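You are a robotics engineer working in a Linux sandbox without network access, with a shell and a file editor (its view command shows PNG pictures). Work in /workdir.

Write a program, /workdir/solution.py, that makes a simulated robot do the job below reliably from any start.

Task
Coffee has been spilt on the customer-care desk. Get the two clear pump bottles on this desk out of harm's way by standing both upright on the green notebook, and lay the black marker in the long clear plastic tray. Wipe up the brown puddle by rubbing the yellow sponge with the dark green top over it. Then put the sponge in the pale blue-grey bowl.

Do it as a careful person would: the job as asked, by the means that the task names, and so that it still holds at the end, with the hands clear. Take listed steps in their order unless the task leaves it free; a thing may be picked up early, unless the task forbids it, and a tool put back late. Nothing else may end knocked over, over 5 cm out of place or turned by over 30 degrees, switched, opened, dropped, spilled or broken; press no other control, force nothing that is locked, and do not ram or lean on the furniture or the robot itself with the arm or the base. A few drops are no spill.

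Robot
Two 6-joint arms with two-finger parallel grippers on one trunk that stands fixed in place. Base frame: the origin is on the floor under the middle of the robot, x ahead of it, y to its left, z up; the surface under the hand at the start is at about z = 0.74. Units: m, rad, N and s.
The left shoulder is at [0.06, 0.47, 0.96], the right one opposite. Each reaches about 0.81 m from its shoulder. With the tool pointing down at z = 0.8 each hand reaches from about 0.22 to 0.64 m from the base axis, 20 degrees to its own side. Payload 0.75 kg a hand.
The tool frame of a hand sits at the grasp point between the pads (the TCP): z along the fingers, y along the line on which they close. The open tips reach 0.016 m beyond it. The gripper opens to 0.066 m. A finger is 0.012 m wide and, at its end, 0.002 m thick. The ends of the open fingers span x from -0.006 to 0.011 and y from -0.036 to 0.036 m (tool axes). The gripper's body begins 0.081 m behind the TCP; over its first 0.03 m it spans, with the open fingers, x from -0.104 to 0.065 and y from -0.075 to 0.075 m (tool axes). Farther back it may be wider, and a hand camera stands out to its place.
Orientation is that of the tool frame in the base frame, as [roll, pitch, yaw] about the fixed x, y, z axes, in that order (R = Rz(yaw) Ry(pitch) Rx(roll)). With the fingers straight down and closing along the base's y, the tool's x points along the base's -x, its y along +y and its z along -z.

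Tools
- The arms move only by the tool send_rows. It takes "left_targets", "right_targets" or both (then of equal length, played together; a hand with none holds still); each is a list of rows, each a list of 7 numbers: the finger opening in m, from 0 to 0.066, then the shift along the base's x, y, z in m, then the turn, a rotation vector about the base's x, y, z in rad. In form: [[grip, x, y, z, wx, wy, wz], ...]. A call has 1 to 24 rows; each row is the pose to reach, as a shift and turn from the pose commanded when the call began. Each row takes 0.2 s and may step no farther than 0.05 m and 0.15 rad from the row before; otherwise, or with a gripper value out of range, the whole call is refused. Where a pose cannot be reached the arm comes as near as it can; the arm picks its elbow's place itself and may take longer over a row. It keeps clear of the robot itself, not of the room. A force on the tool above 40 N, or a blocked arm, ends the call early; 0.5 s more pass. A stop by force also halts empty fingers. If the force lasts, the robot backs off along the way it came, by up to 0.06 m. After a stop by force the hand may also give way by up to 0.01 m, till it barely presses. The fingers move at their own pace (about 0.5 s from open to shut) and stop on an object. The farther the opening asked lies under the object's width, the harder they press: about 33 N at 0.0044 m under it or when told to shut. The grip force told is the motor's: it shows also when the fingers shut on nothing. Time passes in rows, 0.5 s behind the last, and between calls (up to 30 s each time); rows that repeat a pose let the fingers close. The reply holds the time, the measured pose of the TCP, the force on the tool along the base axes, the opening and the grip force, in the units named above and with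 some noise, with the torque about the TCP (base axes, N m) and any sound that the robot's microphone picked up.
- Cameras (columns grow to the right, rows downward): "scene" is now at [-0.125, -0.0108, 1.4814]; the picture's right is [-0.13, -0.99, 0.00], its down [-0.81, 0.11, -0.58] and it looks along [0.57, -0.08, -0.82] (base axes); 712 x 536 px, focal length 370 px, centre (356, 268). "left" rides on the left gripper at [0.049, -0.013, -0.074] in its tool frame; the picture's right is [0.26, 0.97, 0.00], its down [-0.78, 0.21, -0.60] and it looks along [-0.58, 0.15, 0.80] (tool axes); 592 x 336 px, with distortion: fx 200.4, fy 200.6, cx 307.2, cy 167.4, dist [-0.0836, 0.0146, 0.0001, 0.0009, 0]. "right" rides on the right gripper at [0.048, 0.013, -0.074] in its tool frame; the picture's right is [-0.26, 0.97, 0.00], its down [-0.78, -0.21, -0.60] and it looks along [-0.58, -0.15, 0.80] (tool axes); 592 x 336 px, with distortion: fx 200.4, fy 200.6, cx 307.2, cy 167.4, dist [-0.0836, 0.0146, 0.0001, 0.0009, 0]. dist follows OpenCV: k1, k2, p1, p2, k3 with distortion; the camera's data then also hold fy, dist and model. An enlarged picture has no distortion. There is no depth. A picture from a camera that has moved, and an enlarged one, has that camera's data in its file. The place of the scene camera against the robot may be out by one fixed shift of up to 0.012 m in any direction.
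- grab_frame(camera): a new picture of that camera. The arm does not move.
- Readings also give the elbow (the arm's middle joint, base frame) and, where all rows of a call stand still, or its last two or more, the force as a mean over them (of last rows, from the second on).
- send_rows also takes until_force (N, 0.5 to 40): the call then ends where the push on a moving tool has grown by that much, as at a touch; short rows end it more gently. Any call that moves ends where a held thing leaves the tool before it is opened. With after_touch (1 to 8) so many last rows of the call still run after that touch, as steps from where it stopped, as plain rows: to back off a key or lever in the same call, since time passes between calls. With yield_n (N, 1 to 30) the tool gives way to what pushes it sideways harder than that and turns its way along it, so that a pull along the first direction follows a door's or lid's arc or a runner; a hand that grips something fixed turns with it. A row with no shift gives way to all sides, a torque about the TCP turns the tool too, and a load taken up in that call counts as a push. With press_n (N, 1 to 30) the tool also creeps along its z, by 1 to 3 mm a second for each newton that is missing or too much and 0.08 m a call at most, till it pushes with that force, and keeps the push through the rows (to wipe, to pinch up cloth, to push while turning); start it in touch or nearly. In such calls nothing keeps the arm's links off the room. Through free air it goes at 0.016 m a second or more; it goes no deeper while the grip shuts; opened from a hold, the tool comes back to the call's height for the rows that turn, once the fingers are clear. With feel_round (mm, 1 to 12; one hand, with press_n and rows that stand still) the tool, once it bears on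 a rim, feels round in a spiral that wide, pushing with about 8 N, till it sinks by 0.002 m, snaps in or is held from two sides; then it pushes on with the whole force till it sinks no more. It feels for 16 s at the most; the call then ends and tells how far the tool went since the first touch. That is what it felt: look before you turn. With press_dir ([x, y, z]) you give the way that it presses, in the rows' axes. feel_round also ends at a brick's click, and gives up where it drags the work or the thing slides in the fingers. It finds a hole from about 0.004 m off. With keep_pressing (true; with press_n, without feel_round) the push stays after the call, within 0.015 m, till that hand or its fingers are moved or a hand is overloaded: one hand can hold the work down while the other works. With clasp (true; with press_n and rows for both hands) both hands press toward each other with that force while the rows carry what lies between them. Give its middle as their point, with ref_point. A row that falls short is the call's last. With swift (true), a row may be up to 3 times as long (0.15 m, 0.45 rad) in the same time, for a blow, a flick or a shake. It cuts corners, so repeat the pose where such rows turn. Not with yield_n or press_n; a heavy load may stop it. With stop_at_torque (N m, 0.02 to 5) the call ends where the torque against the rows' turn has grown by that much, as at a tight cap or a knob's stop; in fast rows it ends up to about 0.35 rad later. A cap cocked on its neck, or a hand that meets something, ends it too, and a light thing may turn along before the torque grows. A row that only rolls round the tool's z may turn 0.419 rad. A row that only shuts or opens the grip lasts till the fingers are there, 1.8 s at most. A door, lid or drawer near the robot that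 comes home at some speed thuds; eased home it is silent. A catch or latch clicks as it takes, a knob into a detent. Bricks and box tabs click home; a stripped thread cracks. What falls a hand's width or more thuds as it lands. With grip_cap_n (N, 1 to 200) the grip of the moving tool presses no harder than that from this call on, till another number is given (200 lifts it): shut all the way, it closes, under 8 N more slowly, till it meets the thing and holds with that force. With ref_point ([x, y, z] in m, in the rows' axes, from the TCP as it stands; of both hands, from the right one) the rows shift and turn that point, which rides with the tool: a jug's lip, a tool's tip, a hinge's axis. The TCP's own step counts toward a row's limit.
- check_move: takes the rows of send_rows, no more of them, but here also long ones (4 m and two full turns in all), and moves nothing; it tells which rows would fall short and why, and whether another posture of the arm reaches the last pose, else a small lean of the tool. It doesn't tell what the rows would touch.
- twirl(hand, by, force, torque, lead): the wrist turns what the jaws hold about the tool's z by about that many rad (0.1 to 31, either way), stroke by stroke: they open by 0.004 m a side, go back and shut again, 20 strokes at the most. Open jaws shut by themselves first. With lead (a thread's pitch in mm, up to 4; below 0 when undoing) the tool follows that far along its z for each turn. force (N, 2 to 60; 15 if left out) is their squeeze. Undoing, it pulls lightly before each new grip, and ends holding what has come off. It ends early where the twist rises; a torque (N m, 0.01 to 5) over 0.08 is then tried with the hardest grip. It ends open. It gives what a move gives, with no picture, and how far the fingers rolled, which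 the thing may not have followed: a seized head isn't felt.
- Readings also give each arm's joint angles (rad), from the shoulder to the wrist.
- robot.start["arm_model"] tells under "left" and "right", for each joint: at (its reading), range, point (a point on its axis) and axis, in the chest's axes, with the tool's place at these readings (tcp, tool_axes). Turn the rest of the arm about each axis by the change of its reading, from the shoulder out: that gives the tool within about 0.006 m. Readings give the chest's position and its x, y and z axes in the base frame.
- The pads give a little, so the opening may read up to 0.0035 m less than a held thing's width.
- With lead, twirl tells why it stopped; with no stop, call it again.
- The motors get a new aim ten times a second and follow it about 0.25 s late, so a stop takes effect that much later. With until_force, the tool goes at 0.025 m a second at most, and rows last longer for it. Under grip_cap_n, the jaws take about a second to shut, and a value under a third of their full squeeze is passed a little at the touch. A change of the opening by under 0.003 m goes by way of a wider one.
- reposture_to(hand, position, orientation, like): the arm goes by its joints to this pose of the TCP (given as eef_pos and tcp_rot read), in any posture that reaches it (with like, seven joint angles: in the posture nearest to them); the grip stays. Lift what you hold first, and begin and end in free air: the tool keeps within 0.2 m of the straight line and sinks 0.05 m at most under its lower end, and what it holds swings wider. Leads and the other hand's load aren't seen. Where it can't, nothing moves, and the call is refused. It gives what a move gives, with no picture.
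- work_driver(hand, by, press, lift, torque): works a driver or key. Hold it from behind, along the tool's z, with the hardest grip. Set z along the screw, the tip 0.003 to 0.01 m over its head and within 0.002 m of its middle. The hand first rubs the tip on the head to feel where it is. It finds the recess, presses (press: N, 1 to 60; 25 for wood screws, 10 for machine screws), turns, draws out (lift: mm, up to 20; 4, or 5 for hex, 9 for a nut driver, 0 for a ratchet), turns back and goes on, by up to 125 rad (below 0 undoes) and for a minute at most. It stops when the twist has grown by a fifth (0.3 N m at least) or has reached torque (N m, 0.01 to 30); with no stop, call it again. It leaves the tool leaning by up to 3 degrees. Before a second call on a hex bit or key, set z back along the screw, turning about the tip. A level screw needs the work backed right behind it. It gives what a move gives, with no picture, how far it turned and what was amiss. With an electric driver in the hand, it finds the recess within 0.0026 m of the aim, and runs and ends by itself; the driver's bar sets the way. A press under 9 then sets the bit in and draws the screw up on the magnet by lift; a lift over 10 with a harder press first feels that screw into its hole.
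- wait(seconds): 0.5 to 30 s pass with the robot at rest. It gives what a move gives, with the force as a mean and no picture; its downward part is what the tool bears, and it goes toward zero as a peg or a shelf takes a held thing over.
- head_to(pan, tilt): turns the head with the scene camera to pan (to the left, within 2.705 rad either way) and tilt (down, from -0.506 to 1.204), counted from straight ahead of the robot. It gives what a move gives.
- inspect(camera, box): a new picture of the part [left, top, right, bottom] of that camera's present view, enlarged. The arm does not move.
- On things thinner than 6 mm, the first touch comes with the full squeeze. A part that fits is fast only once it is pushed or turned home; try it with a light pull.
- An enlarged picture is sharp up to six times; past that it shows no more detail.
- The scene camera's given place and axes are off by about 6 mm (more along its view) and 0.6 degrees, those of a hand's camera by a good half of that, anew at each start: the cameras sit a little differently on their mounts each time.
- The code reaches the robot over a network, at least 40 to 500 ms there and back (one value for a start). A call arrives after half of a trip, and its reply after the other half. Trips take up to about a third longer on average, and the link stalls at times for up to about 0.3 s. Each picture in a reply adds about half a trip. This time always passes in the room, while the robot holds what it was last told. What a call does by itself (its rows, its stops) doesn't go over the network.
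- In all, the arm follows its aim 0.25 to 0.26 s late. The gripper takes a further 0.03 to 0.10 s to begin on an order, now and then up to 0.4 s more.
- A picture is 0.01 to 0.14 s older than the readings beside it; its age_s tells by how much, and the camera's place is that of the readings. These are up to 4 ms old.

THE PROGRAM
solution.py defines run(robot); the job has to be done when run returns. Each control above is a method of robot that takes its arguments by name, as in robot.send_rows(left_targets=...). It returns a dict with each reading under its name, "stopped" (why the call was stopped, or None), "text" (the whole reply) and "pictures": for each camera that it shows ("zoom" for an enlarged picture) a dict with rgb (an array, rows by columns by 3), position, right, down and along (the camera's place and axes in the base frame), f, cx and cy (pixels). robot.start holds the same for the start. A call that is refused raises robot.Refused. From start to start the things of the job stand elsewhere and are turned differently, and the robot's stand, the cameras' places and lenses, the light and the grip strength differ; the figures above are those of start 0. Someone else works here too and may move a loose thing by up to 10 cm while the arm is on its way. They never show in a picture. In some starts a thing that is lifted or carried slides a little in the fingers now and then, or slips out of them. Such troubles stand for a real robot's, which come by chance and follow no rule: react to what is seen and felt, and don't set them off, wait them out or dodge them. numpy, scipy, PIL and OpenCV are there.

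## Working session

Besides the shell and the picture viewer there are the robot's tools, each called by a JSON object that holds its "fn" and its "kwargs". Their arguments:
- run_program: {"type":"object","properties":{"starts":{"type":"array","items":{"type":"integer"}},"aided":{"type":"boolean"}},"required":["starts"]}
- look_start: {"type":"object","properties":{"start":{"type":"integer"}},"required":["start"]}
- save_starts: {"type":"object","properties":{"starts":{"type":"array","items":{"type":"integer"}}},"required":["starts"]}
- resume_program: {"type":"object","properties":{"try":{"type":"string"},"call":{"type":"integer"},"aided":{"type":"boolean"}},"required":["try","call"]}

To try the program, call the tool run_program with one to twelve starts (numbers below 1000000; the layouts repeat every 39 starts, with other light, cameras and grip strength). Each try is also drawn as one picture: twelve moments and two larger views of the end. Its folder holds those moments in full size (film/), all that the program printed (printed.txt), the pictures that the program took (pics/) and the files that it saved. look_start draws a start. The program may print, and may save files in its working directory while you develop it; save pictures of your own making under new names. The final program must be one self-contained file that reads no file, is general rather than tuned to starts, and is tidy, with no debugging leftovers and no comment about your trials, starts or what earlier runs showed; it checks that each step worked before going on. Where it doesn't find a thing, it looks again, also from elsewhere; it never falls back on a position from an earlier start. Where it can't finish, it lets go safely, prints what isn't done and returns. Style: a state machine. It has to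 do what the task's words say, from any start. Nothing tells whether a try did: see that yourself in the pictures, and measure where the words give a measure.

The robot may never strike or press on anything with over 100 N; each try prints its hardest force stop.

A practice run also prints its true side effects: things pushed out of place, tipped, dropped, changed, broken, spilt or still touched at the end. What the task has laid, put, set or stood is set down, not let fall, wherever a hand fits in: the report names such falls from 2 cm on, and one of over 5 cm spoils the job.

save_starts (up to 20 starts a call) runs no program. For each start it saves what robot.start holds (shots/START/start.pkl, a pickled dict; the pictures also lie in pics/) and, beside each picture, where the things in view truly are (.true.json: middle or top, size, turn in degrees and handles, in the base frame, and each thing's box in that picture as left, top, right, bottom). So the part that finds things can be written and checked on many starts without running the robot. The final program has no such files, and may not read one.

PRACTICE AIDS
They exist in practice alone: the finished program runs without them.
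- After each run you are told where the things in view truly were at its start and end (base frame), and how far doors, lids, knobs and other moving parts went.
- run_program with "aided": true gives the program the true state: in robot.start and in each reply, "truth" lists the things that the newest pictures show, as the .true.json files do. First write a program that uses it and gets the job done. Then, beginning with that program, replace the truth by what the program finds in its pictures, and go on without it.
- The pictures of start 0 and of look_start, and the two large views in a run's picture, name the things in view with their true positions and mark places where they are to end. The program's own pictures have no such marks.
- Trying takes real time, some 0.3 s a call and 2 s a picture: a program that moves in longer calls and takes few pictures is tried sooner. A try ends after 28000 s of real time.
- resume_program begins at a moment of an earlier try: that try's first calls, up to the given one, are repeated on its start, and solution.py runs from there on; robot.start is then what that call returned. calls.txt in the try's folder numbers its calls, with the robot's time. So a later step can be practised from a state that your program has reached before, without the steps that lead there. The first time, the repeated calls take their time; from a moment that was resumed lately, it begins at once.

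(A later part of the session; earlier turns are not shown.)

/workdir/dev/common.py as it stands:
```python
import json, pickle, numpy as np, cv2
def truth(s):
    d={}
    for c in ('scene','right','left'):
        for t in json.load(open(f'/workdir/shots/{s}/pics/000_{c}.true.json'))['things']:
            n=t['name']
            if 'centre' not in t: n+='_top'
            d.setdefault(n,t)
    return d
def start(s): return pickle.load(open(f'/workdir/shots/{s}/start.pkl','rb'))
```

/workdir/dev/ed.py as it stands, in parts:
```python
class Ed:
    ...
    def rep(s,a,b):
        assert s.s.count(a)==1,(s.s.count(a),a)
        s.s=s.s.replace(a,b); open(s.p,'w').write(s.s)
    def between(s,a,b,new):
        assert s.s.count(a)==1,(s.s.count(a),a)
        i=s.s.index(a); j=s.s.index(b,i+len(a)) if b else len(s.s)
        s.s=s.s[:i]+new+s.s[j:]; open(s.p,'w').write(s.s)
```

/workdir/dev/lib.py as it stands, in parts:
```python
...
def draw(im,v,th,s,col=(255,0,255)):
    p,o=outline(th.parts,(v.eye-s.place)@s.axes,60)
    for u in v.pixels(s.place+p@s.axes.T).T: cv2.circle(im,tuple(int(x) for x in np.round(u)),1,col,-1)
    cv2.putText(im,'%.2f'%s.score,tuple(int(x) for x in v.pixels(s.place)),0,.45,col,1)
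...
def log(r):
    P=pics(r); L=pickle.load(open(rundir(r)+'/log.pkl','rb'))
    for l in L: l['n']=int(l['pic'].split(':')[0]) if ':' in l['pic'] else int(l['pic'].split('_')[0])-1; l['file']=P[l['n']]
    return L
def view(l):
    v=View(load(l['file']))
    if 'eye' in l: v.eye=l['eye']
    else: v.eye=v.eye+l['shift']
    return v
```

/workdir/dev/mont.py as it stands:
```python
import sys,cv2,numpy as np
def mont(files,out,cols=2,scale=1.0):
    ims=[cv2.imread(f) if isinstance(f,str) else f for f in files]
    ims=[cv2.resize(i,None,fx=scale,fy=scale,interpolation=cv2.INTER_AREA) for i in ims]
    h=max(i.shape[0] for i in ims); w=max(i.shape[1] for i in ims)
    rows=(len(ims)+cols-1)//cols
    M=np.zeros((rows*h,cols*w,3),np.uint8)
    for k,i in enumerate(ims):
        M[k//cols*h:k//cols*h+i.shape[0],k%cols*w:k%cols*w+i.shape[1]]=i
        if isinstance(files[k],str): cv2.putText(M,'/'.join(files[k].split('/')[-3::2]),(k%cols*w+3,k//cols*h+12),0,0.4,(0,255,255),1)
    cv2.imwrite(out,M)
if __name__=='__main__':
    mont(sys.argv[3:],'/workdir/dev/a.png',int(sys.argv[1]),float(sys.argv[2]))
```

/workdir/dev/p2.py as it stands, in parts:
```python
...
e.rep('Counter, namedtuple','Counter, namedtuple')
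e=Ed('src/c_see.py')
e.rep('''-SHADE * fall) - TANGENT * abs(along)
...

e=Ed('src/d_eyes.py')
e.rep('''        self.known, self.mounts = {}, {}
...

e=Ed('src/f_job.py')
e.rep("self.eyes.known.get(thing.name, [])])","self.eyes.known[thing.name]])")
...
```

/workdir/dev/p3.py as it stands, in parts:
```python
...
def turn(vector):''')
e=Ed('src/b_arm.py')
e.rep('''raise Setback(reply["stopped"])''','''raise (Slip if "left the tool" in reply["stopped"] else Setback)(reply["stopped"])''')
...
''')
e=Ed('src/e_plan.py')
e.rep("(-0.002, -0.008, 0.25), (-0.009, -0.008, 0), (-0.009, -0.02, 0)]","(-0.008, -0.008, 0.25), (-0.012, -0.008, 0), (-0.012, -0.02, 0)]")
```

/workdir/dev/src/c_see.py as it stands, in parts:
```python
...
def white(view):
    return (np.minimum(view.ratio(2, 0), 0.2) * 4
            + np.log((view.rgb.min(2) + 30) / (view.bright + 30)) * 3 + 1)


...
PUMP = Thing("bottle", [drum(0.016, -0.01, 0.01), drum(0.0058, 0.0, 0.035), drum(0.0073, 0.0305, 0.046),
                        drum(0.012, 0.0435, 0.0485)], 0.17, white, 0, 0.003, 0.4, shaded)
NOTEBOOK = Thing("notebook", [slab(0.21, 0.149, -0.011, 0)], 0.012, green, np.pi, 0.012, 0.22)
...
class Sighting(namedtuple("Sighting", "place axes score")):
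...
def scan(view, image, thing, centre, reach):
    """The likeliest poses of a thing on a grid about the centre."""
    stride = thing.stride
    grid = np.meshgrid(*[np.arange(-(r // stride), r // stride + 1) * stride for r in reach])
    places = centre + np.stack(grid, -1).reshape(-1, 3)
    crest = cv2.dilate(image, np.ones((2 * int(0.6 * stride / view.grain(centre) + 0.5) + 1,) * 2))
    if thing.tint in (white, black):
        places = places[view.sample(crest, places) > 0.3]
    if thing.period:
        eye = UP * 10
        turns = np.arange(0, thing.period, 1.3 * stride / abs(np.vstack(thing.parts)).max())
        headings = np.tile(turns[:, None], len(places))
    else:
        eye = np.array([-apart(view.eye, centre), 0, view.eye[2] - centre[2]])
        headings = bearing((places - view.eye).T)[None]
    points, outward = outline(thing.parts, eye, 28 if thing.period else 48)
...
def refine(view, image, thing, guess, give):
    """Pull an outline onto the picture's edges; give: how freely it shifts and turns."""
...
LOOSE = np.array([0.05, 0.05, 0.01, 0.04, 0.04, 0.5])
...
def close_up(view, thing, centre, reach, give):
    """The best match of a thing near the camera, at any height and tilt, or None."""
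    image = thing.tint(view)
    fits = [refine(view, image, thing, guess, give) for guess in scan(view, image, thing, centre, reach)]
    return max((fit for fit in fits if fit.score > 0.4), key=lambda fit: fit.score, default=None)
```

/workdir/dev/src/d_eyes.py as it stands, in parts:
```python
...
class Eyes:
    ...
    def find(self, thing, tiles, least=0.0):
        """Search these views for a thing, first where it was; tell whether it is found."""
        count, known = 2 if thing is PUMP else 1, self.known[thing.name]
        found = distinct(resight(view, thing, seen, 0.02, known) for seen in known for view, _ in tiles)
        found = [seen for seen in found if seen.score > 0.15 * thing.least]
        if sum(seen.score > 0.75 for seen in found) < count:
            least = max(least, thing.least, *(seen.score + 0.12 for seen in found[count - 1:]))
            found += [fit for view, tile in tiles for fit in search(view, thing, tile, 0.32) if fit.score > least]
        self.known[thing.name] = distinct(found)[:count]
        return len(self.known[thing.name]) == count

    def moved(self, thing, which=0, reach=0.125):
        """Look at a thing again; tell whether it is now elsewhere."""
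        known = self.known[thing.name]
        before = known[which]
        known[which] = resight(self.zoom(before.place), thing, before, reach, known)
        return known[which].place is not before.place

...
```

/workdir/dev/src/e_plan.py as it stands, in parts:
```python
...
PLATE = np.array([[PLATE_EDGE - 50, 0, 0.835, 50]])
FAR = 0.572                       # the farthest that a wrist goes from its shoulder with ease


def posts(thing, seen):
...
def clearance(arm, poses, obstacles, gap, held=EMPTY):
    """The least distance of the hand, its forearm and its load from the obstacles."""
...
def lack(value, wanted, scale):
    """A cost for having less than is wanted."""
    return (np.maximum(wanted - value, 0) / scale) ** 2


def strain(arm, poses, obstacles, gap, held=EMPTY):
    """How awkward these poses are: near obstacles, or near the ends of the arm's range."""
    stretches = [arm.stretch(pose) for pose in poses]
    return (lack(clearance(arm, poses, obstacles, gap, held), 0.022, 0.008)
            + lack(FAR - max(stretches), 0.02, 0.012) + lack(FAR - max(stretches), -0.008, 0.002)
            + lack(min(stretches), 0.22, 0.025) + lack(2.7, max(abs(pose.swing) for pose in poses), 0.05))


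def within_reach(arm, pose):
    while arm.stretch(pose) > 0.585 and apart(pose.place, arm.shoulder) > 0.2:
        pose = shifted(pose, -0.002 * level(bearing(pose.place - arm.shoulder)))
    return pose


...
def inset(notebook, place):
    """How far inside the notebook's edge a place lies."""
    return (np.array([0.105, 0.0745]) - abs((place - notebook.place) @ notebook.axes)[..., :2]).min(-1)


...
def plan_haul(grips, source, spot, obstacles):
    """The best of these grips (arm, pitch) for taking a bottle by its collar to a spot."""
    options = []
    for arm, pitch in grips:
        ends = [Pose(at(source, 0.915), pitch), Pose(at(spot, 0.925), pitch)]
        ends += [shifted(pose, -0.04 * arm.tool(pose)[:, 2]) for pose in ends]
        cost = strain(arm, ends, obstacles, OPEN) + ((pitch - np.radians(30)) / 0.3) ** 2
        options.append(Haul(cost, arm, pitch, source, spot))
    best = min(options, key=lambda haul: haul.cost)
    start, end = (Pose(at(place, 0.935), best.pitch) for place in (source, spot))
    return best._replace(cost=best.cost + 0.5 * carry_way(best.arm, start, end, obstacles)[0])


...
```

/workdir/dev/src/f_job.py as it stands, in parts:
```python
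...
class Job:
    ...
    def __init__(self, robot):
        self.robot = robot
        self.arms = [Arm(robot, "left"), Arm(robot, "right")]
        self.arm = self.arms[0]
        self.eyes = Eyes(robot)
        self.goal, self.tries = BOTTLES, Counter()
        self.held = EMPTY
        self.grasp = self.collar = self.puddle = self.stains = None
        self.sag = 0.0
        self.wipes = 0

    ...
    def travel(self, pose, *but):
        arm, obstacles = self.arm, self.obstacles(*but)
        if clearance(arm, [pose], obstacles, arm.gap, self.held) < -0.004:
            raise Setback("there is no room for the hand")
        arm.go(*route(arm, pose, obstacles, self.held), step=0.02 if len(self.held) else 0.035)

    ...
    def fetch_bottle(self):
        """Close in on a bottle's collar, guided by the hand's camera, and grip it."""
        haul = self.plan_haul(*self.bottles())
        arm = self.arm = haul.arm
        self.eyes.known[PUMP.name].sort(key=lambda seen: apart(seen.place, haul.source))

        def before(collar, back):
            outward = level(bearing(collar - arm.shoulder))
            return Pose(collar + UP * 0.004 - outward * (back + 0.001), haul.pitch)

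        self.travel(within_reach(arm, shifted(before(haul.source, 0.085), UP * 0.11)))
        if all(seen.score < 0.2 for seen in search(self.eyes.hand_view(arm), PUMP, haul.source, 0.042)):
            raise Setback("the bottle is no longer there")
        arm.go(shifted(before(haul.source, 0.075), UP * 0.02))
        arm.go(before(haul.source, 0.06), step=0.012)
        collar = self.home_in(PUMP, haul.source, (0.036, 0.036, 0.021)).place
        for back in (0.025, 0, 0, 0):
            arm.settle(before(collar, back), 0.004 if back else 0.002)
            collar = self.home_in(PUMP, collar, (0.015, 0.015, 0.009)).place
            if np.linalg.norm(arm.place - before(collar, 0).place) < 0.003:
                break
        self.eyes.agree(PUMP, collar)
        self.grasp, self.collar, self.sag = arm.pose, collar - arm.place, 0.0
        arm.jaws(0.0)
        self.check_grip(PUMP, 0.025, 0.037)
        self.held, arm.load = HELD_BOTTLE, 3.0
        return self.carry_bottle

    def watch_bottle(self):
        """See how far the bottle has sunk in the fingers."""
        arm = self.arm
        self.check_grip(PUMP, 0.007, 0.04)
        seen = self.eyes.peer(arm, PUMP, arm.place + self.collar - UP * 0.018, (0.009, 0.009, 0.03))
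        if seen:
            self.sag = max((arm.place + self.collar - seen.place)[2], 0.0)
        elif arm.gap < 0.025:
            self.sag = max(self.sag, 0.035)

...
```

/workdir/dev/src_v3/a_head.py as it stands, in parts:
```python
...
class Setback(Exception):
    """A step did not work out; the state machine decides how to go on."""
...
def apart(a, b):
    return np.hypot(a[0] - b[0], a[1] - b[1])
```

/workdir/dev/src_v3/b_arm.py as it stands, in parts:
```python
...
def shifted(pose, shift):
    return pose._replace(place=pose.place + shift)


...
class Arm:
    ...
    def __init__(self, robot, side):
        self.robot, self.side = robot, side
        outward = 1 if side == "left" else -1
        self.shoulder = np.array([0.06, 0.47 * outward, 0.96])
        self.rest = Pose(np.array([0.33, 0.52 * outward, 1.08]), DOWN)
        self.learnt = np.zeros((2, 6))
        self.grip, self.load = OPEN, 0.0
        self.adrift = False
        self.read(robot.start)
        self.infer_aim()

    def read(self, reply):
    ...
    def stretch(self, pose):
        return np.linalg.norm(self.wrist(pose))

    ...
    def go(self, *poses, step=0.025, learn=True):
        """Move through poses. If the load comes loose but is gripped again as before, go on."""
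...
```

View /workdir/dev/a.png

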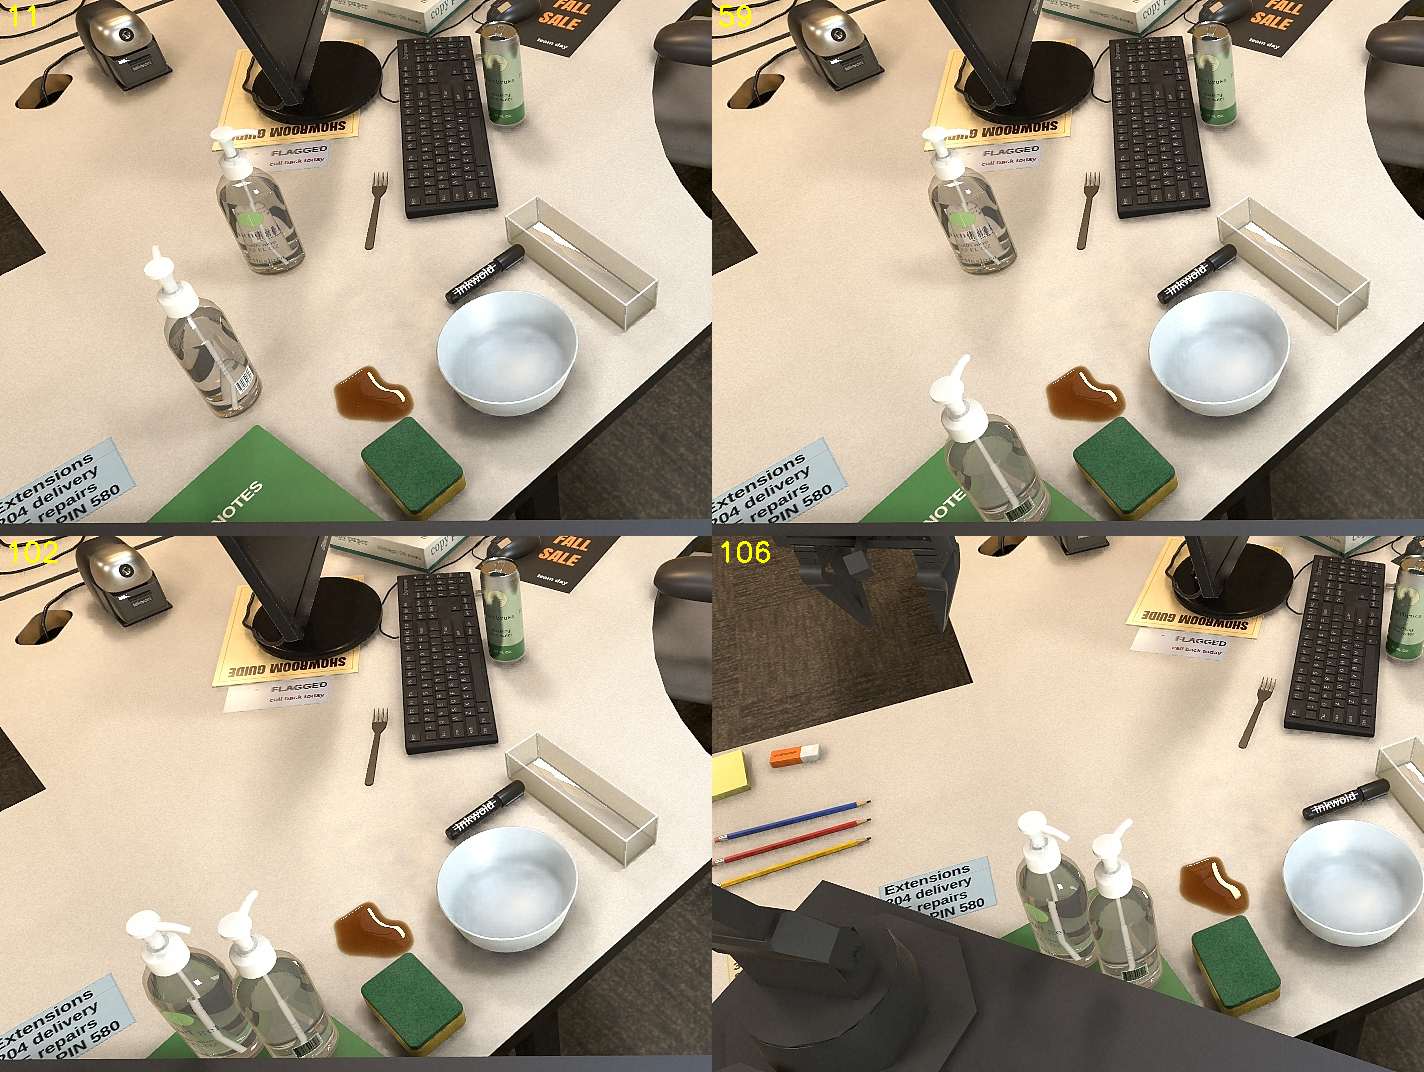

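```bash
cd /workdir/dev && python - <<'E'
from ed import Ed
e=Ed('src/c_see.py')
e.rep("    if thing.tint in (white, black):\n","    if thing.tint in (white, black) and reach[0] > 0.1:\n")
e.rep("white, 0, 0.003, 0.4, shaded)","white, 0, 0.003, 0.48, shaded)")
e=Ed('src/d_eyes.py')
e.rep("found = [seen for seen in found if seen.score > 0.15 * thing.least]","found = [seen for seen in found if seen.score > 0.15 * thing.least or self.covered(thing, seen)]")
e.rep('''    def moved(self''','''    def covered(self, thing, seen):
        return thing is NOTEBOOK and any(inset(seen, bottle.place) > 0 for bottle in self.known[PUMP.name])

    def moved(self''')
e=Ed('src/f_job.py')
e.between("        self.travel(within_reach(arm, shifted(before(haul.source, 0.085)","        arm.go(shifted(before(haul.source, 0.075)",'''        self.travel(within_reach(arm, shifted(before(haul.source, 0.085), UP * 0.085)))
        if self.eyes.moved(PUMP, 0) or self.eyes.moved(PUMP, 1):
            raise Setback("a bottle has been moved")
''')
e.rep('''        arm = self.arm
        if len(self.held) and arm.gap''','''        arm = self.arm
        arm.setbacks.append(arm.pose)
        if len(self.held) and arm.gap''')
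e=Ed('src/b_arm.py')
e.rep("        self.adrift = False\n        self.read(robot.start)","        self.adrift = False\n        self.setbacks = []\n        self.read(robot.start)")
e=Ed('src/e_plan.py')
e.rep('''near obstacles, or near the ends of the arm's range."""
    stretches = [arm.stretch(pose) for pose in poses]
    return (lack(clearance(arm, poses, obstacles, gap, held), 0.022, 0.008)
''','''near obstacles, the ends of the arm's range or an earlier setback."""
    stretches = [arm.stretch(pose) for pose in poses]
    failed = sum(abs(pose.pitch - poses[0].pitch) < 0.09 and apart(pose.place, poses[0].place) < 0.1
                 for pose in arm.setbacks)
    return (lack(clearance(arm, poses, obstacles, gap, held), 0.022, 0.008) + failed
''')
e.rep('''        cost = strain(arm, ends, obstacles, OPEN) + ((pitch - np.radians(30)) / 0.3) ** 2
''','''        cost = (strain(arm, ends, obstacles, OPEN) + ((pitch - np.radians(30)) / 0.3) ** 2
                + lack(LIFT, apart(source, arm.shoulder), 0.025))
''')
e.rep("with ease\n","with ease\nLIFT = 0.69                       # the farthest from its shoulder that a hand lifts a bottle with ease\n")
E
cat > t24.py <<'E'
from lib import *
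from multiprocessing import Pool
def f(r):
    r=os.path.basename(r); o=[]; t=time.process_time()
    L=[l for l in log(r) if l['thing']=='bottle' and l['kind']=='close' and (not l['fits'] or l['fits'][0][2]<.6)]
    for l in L:
        s=close_up(view(l),PUMP,l['centre'],l['reach'],LOOSE); o.append('%s%d:%s'%(l['state'][0],l['n'],'%.2f%s'%(s.score,np.round((s.place-l['centre'])*1000).astype(int)) if s else '--'))
    return r+' %.1fs '%((time.process_time()-t)/max(len(L),1))+' '.join(o)
print('\n'.join(Pool(4).map(f,sorted(glob.glob('../runs/023_*')))))
E
python t24.py; cat t4.py
```

```text
023_start2 0.1s c22:0.69[ 1  2 18] c26:0.66[ 0  2 18] c28:0.61[ 0  2 18] c30:0.67[ 0  2 18] c32:0.68[ 0  2 18] c34:0.69[ 0  2 18] c36:0.66[ 1  2 18] c38:0.66[ 0  2 18] c40:0.68[ 0  3 18] c93:0.83[ 0  1 19] c95:0.83[ 0  2 18] c97:0.82[ 0  2 18]
023_start29 0.1s f18:0.58[0 3 3] f20:-- f33:0.60[0 4 3] c44:0.72[-2 -1 18] c91:--
023_start4 0.1s f19:0.80[ 0 -2  0] f36:0.81[-1 -1 -1] f52:0.80[-1  0 -1] f67:0.79[-1 -2 -1] f82:0.79[-2 -1 -1] f97:0.80[-1 -1 -1] f113:0.80[-1 -1  0] f128:0.78[-1 -2  0]
023_start5 0.1s c44:0.71[-3  1 18] c46:0.71[-3  1 19] c48:0.75[-3  1 18] c50:0.79[-2  1 18] c52:0.83[-2  2 18] c54:0.85[-2  1 18] c97:0.77[-1  1 19] c99:0.67[-6 -2 19] c101:0.73[-2  0 19] c103:0.76[-2  0 19] c105:0.79[-1  1 18] c107:0.81[-1  1 18]
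023_start6 0.1s c36:0.79[ 2  4 18]
023_start7 0.1s f20:0.81[ 0 -1  0] f35:0.77[-1 -1 -1] f50:0.78[ 0 -1 -1] f65:0.78[ 0 -1  0] f80:0.77[ 0 -1 -1] f95:0.79[ 0 -1 -1] f113:0.77[ 1  1 -1] f128:0.77[-1  0  0]
023_start8 0.0s 
023_start9 0.1s f35:0.85[1 1 0] f67:0.86[1 0 0] f83:0.87[1 1 0]
from lib import *
class R: start=start(0); Refused=KeyError
for s in map(int,sys.argv[1:]) if len(sys.argv)>1 else range(39):
    J=Job(R); T=truth(s); tr=T.get('acrylic pen tray')
    if tr is None: continue
    S=lambda n,d=0:Sighting(np.array(T[n]['centre']),turn(UP*np.radians(T[n].get('yaw',0)+d)),1)
    pud=np.array(tr['centre'])+turn(UP*np.radians(tr['yaw']-180))@[.028,.3,0]; J.puddle=pud[None]
    k=np.array(T['sponge']['corners']); d=max(k[1]-k[0],k[2]-k[1],key=lambda d:np.hypot(*d[:2])); sp=S('sponge',np.degrees(bearing(d)))
    nb=S('notebook',90); bw=S('plastic bowl'); ty=S('acrylic pen tray'); mk=Sighting(S('marker').place,ty.axes@turn(UP*DOWN),1)
    B=[S(n).place for n in NAMES['bottle']]; J.eyes.known=dict(notebook=[nb],bowl=[bw],tray=[ty],marker=[mk],sponge=[sp])
    t=time.time(); h=J.plan_haul(B,[]); rest=[b for b in B if b is not h.source]; h2=J.plan_haul(rest,[h.spot])
    f=lambda h:'%s %2.0f c%4.1f in%.3f st%.3f'%(h.arm.side[0],np.degrees(h.pitch),h.cost,inset(nb,h.spot),max(h.arm.stretch(Pose(at(p,.93),h.pitch,0)) for p in (h.source,h.spot)))
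    J.eyes.known['bottle']=[Sighting(p,np.eye(3),1) for p in (h.spot,h2.spot)]
    m=plan_grasp(J.arms,[Stage([at(mk.place,z) for z in (.76,.83)],both_ways(mk),J.obstacles(MARKER),.04),J.over_tray()]); ro=best_facing(m[1],m[2].pitch,J.over_tray())[1]
    w=plan_grasp(J.arms,[Stage([at(sp.place,z) for z in (.768,.83)],both_ways(sp),J.obstacles(SPONGE,NOTEBOOK),OPEN),J.over_puddle(),J.over_bowl()])
    g=lambda m:'%s %2.0f sw%4.0f c%4.1f'%(m[1].side[0],np.degrees(m[2].pitch),np.degrees(m[2].swing),m[0])
    print(f'{s:2d}',f(h),'|',f(h2),'d%.3f'%apart(h.spot,h2.spot),'| mk',g(m),'r%.0f'%np.degrees(ro.roll),'| sp',g(w),'%.0fs'%(time.time()-t))
a=J.arms[1]
for p in (Pose(np.array([.4,0,.8]),1.2,.7,.3),Pose(np.array([.3,-.2,.9]),.5,0),Pose(np.array([.3,-.2,.8]),DOWN,-2,-.4)):
    pl,ax=a.forward(a.inverse(p)); a.read({'right_eef_pos':pl,'right_tcp_rot':Rotation.from_matrix(ax).as_euler('xyz'),'right_joint angles':0,'right_finger_gap':0,'right_gripper_force':0}); print(np.array(p[1:]),np.array(a.pose[1:]))
```

```bash
cd /workdir/dev && cat > t25.py <<'E'
from lib import *
ims=[]
for l in log('023_start29'):
    if l['n'] in(18,20,91) and l['kind']=='close':
        v=view(l); w=white(v); G=scan(v,w,PUMP,l['centre'],l['reach']); print([round(g.score,2) for g in G])
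        c=l['centre']+UP*.018*(l['n']==91)
        s=refine(v,w,PUMP,Sighting(c,np.eye(3),0),LOOSE); print(s.score,s.place-c); im=cv2.imread(l['file']); draw(im,v,PUMP,s); ims.append(im)
mont(ims,'a.png',3,1)
E
python t25.py; sed -i "s/in%.3f st%.3f'%(h.arm.side\[0\],np.degrees(h.pitch),h.cost,inset(nb,h.spot),/in%.3f r%.2f>%.2f st%.3f'%(h.arm.side[0],np.degrees(h.pitch),h.cost,inset(nb,h.spot),apart(h.source,h.arm.shoulder),apart(h.spot,h.arm.shoulder),/; /^a=J.arms/,\$d" t4.py; (for k in 0 1 2 3; do python t4.py $(seq $k 4 38) > /tmp/p$k.txt & done; wait); cat /tmp/p?.txt | sort -n
```

```text
[np.float32(0.18)]
0.5054043071838407 [-0.006  0.002  0.002]
[np.float32(0.31), np.float32(0.16)]
0.7399648121749262 [0.    0.002 0.001]
[np.float32(0.18)]
0.617064716597931 [ 0.    -0.    -0.001]
 0 l 30 c 0.0 in0.057 r0.67>0.46 st0.502 | r 30 c 0.0 in0.057 r0.67>0.62 st0.507 d0.096 | mk r 90 sw  66 c 0.3 r0 | sp r 80 sw 108 c 1.1 6s
 1 l 30 c 0.0 in0.057 r0.66>0.44 st0.491 | r 30 c 0.1 in0.057 r0.69>0.68 st0.519 d0.097 | mk r 90 sw  63 c 0.3 r0 | sp r 70 sw -56 c 4.0 7s
 2 l 42 c 0.9 in0.057 r0.62>0.34 st0.487 | r 20 c 0.3 in0.057 r0.65>0.74 st0.553 d0.099 | mk r 90 sw  61 c 0.3 r0 | sp r 80 sw  61 c 3.5 8s
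 3 l 30 c 0.3 in0.057 r0.70>0.43 st0.534 | r 30 c 0.2 in0.057 r0.70>0.64 st0.534 d0.099 | mk r 90 sw  72 c 0.3 r0 | sp r 80 sw -63 c 2.9 7s
 4 l 30 c 0.0 in0.057 r0.61>0.42 st0.442 | l 42 c 2.7 in0.057 r0.70>0.37 st0.559 d0.099 | mk r 90 sw  61 c 0.3 r0 | sp r 70 sw -72 c 6.2 8s
 5 r 30 c 0.0 in0.057 r0.59>0.67 st0.506 | r 30 c 0.0 in0.057 r0.67>0.63 st0.501 d0.099 | mk r 90 sw  63 c 0.3 r0 | sp r 90 sw -70 c 1.3 8s
 7 l 30 c 0.0 in0.057 r0.67>0.47 st0.506 | r 30 c 0.0 in0.057 r0.69>0.63 st0.523 d0.099 | mk r 90 sw  68 c 0.3 r0 | sp r 80 sw -53 c 4.7 7s
 8 r 30 c 0.0 in0.057 r0.63>0.72 st0.553 | r 30 c 0.0 in0.057 r0.61>0.63 st0.467 d0.099 | mk r 90 sw  72 c 0.3 r0 | sp r 90 sw -89 c 2.0 8s
 9 l 30 c 0.0 in0.057 r0.67>0.45 st0.498 | r 30 c 0.1 in0.057 r0.70>0.60 st0.528 d0.099 | mk r 90 sw  66 c 0.3 r0 | sp r 90 sw -45 c 6.7 8s
10 l 42 c 0.5 in0.057 r0.62>0.36 st0.481 | r 30 c 0.1 in0.057 r0.56>0.72 st0.555 d0.099 | mk r 90 sw  63 c 0.3 r0 | sp r 90 sw -96 c 0.4 7s
11 r 30 c 0.0 in0.057 r0.58>0.71 st0.539 | r 30 c 0.0 in0.057 r0.62>0.68 st0.509 d0.099 | mk r 90 sw  70 c 0.3 r0 | sp r 90 sw -14 c 0.1 8s
12 r 30 c 0.0 in0.057 r0.62>0.68 st0.509 | r 30 c 0.6 in0.057 r0.63>0.62 st0.465 d0.099 | mk r 90 sw  66 c 0.3 r0 | sp r 80 sw 112 c 0.9 8s
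13 r 30 c 0.0 in0.057 r0.63>0.69 st0.522 | r 30 c 0.0 in0.057 r0.64>0.60 st0.475 d0.099 | mk r 90 sw  70 c 0.3 r0 | sp r 90 sw -18 c 0.5 7s
14 l 42 c 0.6 in0.057 r0.58>0.35 st0.444 | l 42 c10.5 in0.051 r0.69>0.28 st0.551 d0.099 | mk r 90 sw  56 c 0.3 r0 | sp r 70 sw  28 c 9.5 10s
15 l 42 c 0.9 in0.057 r0.64>0.34 st0.500 | r 20 c 1.7 in0.045 r0.68>0.75 st0.563 d0.111 | mk r 90 sw  61 c 0.3 r0 | sp r 80 sw   2 c 1.9 8s
16 r 30 c 0.0 in0.057 r0.58>0.71 st0.541 | r 30 c 0.3 in0.057 r0.70>0.61 st0.535 d0.099 | mk r 90 sw  70 c 0.3 r0 | sp r 90 sw -30 c 0.3 7s
17 l 30 c 3.2 in0.057 r0.72>0.38 st0.556 | r 30 c 0.0 in0.057 r0.64>0.68 st0.513 d0.099 | mk r 90 sw  74 c 0.3 r0 | sp r 90 sw  35 c 2.8 7s
18 r 30 c 0.0 in0.057 r0.62>0.67 st0.497 | r 30 c 0.1 in0.057 r0.67>0.64 st0.504 d0.099 | mk r 90 sw  70 c 0.3 r0 | sp r 90 sw  11 c 8.9 6s
19 r 30 c 0.0 in0.057 r0.60>0.64 st0.474 | r 30 c 0.0 in0.057 r0.66>0.59 st0.488 d0.099 | mk r 90 sw  70 c 0.3 r0 | sp r 80 sw 154 c 1.3 6s
20 r 30 c 0.2 in0.057 r0.67>0.72 st0.556 | r 30 c 0.0 in0.057 r0.69>0.69 st0.524 d0.099 | mk r 90 sw  74 c 0.3 r0 | sp r 80 sw -85 c 0.9 6s
21 l 30 c 0.0 in0.057 r0.67>0.45 st0.499 | r 30 c 0.3 in0.057 r0.57>0.68 st0.509 d0.099 | mk r 90 sw  70 c 0.3 r0 | sp r 90 sw -51 c 6.1 6s
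22 l 30 c 0.0 in0.057 r0.65>0.41 st0.478 | r 30 c 0.3 in0.057 r0.69>0.70 st0.534 d0.099 | mk r 90 sw  66 c 0.3 r0 | sp r 90 sw -53 c 1.8 7s
23 l 30 c 0.0 in0.057 r0.69>0.43 st0.517 | r 30 c 0.1 in0.057 r0.65>0.60 st0.482 d0.099 | mk r 90 sw  72 c 0.3 r0 | sp r 90 sw  31 c 0.2 6s
24 r 30 c 0.2 in0.057 r0.70>0.72 st0.552 | r 30 c 0.0 in0.057 r0.60>0.69 st0.519 d0.099 | mk r 90 sw  61 c 0.3 r0 | sp r 80 sw  37 c 6.6 6s
25 l 30 c 0.1 in0.057 r0.67>0.41 st0.499 | r 30 c 0.2 in0.057 r0.65>0.69 st0.526 d0.099 | mk r 90 sw  61 c 0.3 r0 | sp r 80 sw  10 c 5.5 7s
26 l 30 c 0.4 in0.057 r0.62>0.39 st0.450 | l 42 c 6.8 in0.057 r0.71>0.35 st0.567 d0.099 | mk r 90 sw  56 c 0.3 r0 | sp l 60 sw -71 c 8.2 8s
27 l 42 c 0.7 in0.057 r0.64>0.35 st0.506 | r 20 c 0.5 in0.057 r0.69>0.74 st0.556 d0.099 | mk r 90 sw  63 c 0.3 r0 | sp r 70 sw -27 c 3.9 8s
28 r 30 c 0.0 in0.057 r0.61>0.71 st0.537 | r 30 c 0.0 in0.057 r0.69>0.63 st0.523 d0.099 | mk r 90 sw  70 c 0.3 r0 | sp r 90 sw -56 c 2.0 7s
29 l 66 c 7.1 in0.038 r0.31>0.24 st0.278 | l 66 c13.0 in0.045 r0.52>0.20 st0.462 d0.080 | mk l 80 sw -10 c18.4 r-28 | sp l 70 sw  98 c12.2 9s
30 l 30 c 1.1 in0.057 r0.72>0.49 st0.547 | r 30 c 0.1 in0.057 r0.70>0.70 st0.533 d0.099 | mk r 90 sw  68 c 0.3 r0 | sp r 80 sw  33 c 5.3 8s
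31 l 30 c 0.0 in0.057 r0.66>0.42 st0.491 | r 30 c 0.0 in0.057 r0.60>0.70 st0.529 d0.099 | mk r 90 sw  66 c 0.3 r0 | sp r 90 sw  63 c 4.8 6s
32 l 42 c 0.8 in0.057 r0.61>0.34 st0.474 | r 20 c 0.4 in0.057 r0.66>0.74 st0.553 d0.099 | mk r 90 sw  61 c 0.3 r0 | sp r 80 sw -57 c11.7 7s
33 l 42 c 0.5 in0.057 r0.59>0.35 st0.455 | r 30 c 0.0 in0.057 r0.60>0.69 st0.524 d0.099 | mk r 90 sw  63 c 0.3 r0 | sp r 90 sw -57 c 0.2 7s
34 l 42 c 0.5 in0.057 r0.59>0.37 st0.452 | l 42 c 3.0 in0.051 r0.69>0.32 st0.552 d0.103 | mk r 90 sw  56 c 0.3 r0 | sp r 70 sw -42 c 5.6 8s
35 l 30 c 0.9 in0.057 r0.71>0.40 st0.543 | r 30 c 0.0 in0.057 r0.65>0.66 st0.491 d0.099 | mk r 90 sw  74 c 0.3 r0 | sp r 90 sw  11 c 5.1 7s
36 l 42 c 1.1 in0.050 r0.51>0.34 st0.379 | l 66 c 7.5 in0.057 r0.63>0.23 st0.568 d0.103 | mk l 60 sw -43 c12.9 r-12 | sp l 90 sw  66 c 0.3 6s
37 l 30 c 0.3 in0.057 r0.70>0.54 st0.535 | r 30 c 2.3 in0.057 r0.70>0.66 st0.534 d0.096 | mk r 90 sw  68 c 0.3 r0 | sp r 80 sw  42 c12.8 5s
38 l 30 c 0.0 in0.057 r0.67>0.42 st0.497 | r 30 c 0.1 in0.057 r0.62>0.71 st0.546 d0.099 | mk r 90 sw  66 c 0.3 r0 | sp r 90 sw  22 c 2.4 6s
```

View /workdir/dev/a.png

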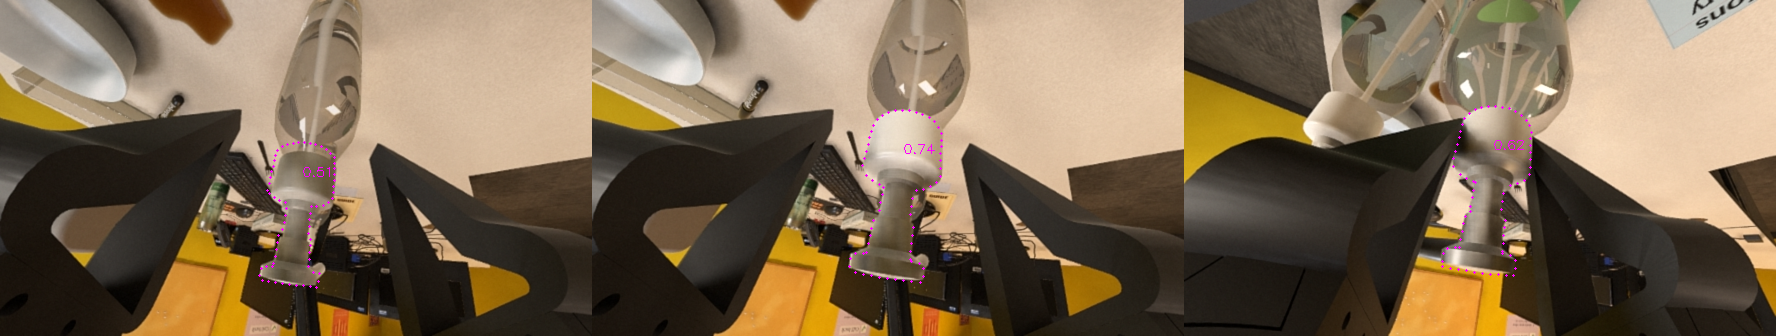

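```bash
cd /workdir/dev && python - <<'E'
from ed import Ed
e=Ed('src/c_see.py')
e.rep('''    fits = [refine(view, image, thing, guess, give) for guess in scan(view, image, thing, centre, reach)]
''','''    guesses = scan(view, image, thing, centre, reach) + [Sighting(centre, np.eye(3), 0)] * (not thing.period)
    fits = [refine(view, image, thing, guess, give) for guess in guesses]
''')
e=Ed('src/f_job.py')
e.rep("arm.place + self.collar - UP * 0.018, (0.009, 0.009, 0.03))","arm.place + self.collar - UP * self.sag, (0.009, 0.009, 0.045))")
E
sh build.sh; timeout 500 python fake.py 3 | tail -3
```

```text
The job is done.
ok 167 moves 449 s
```

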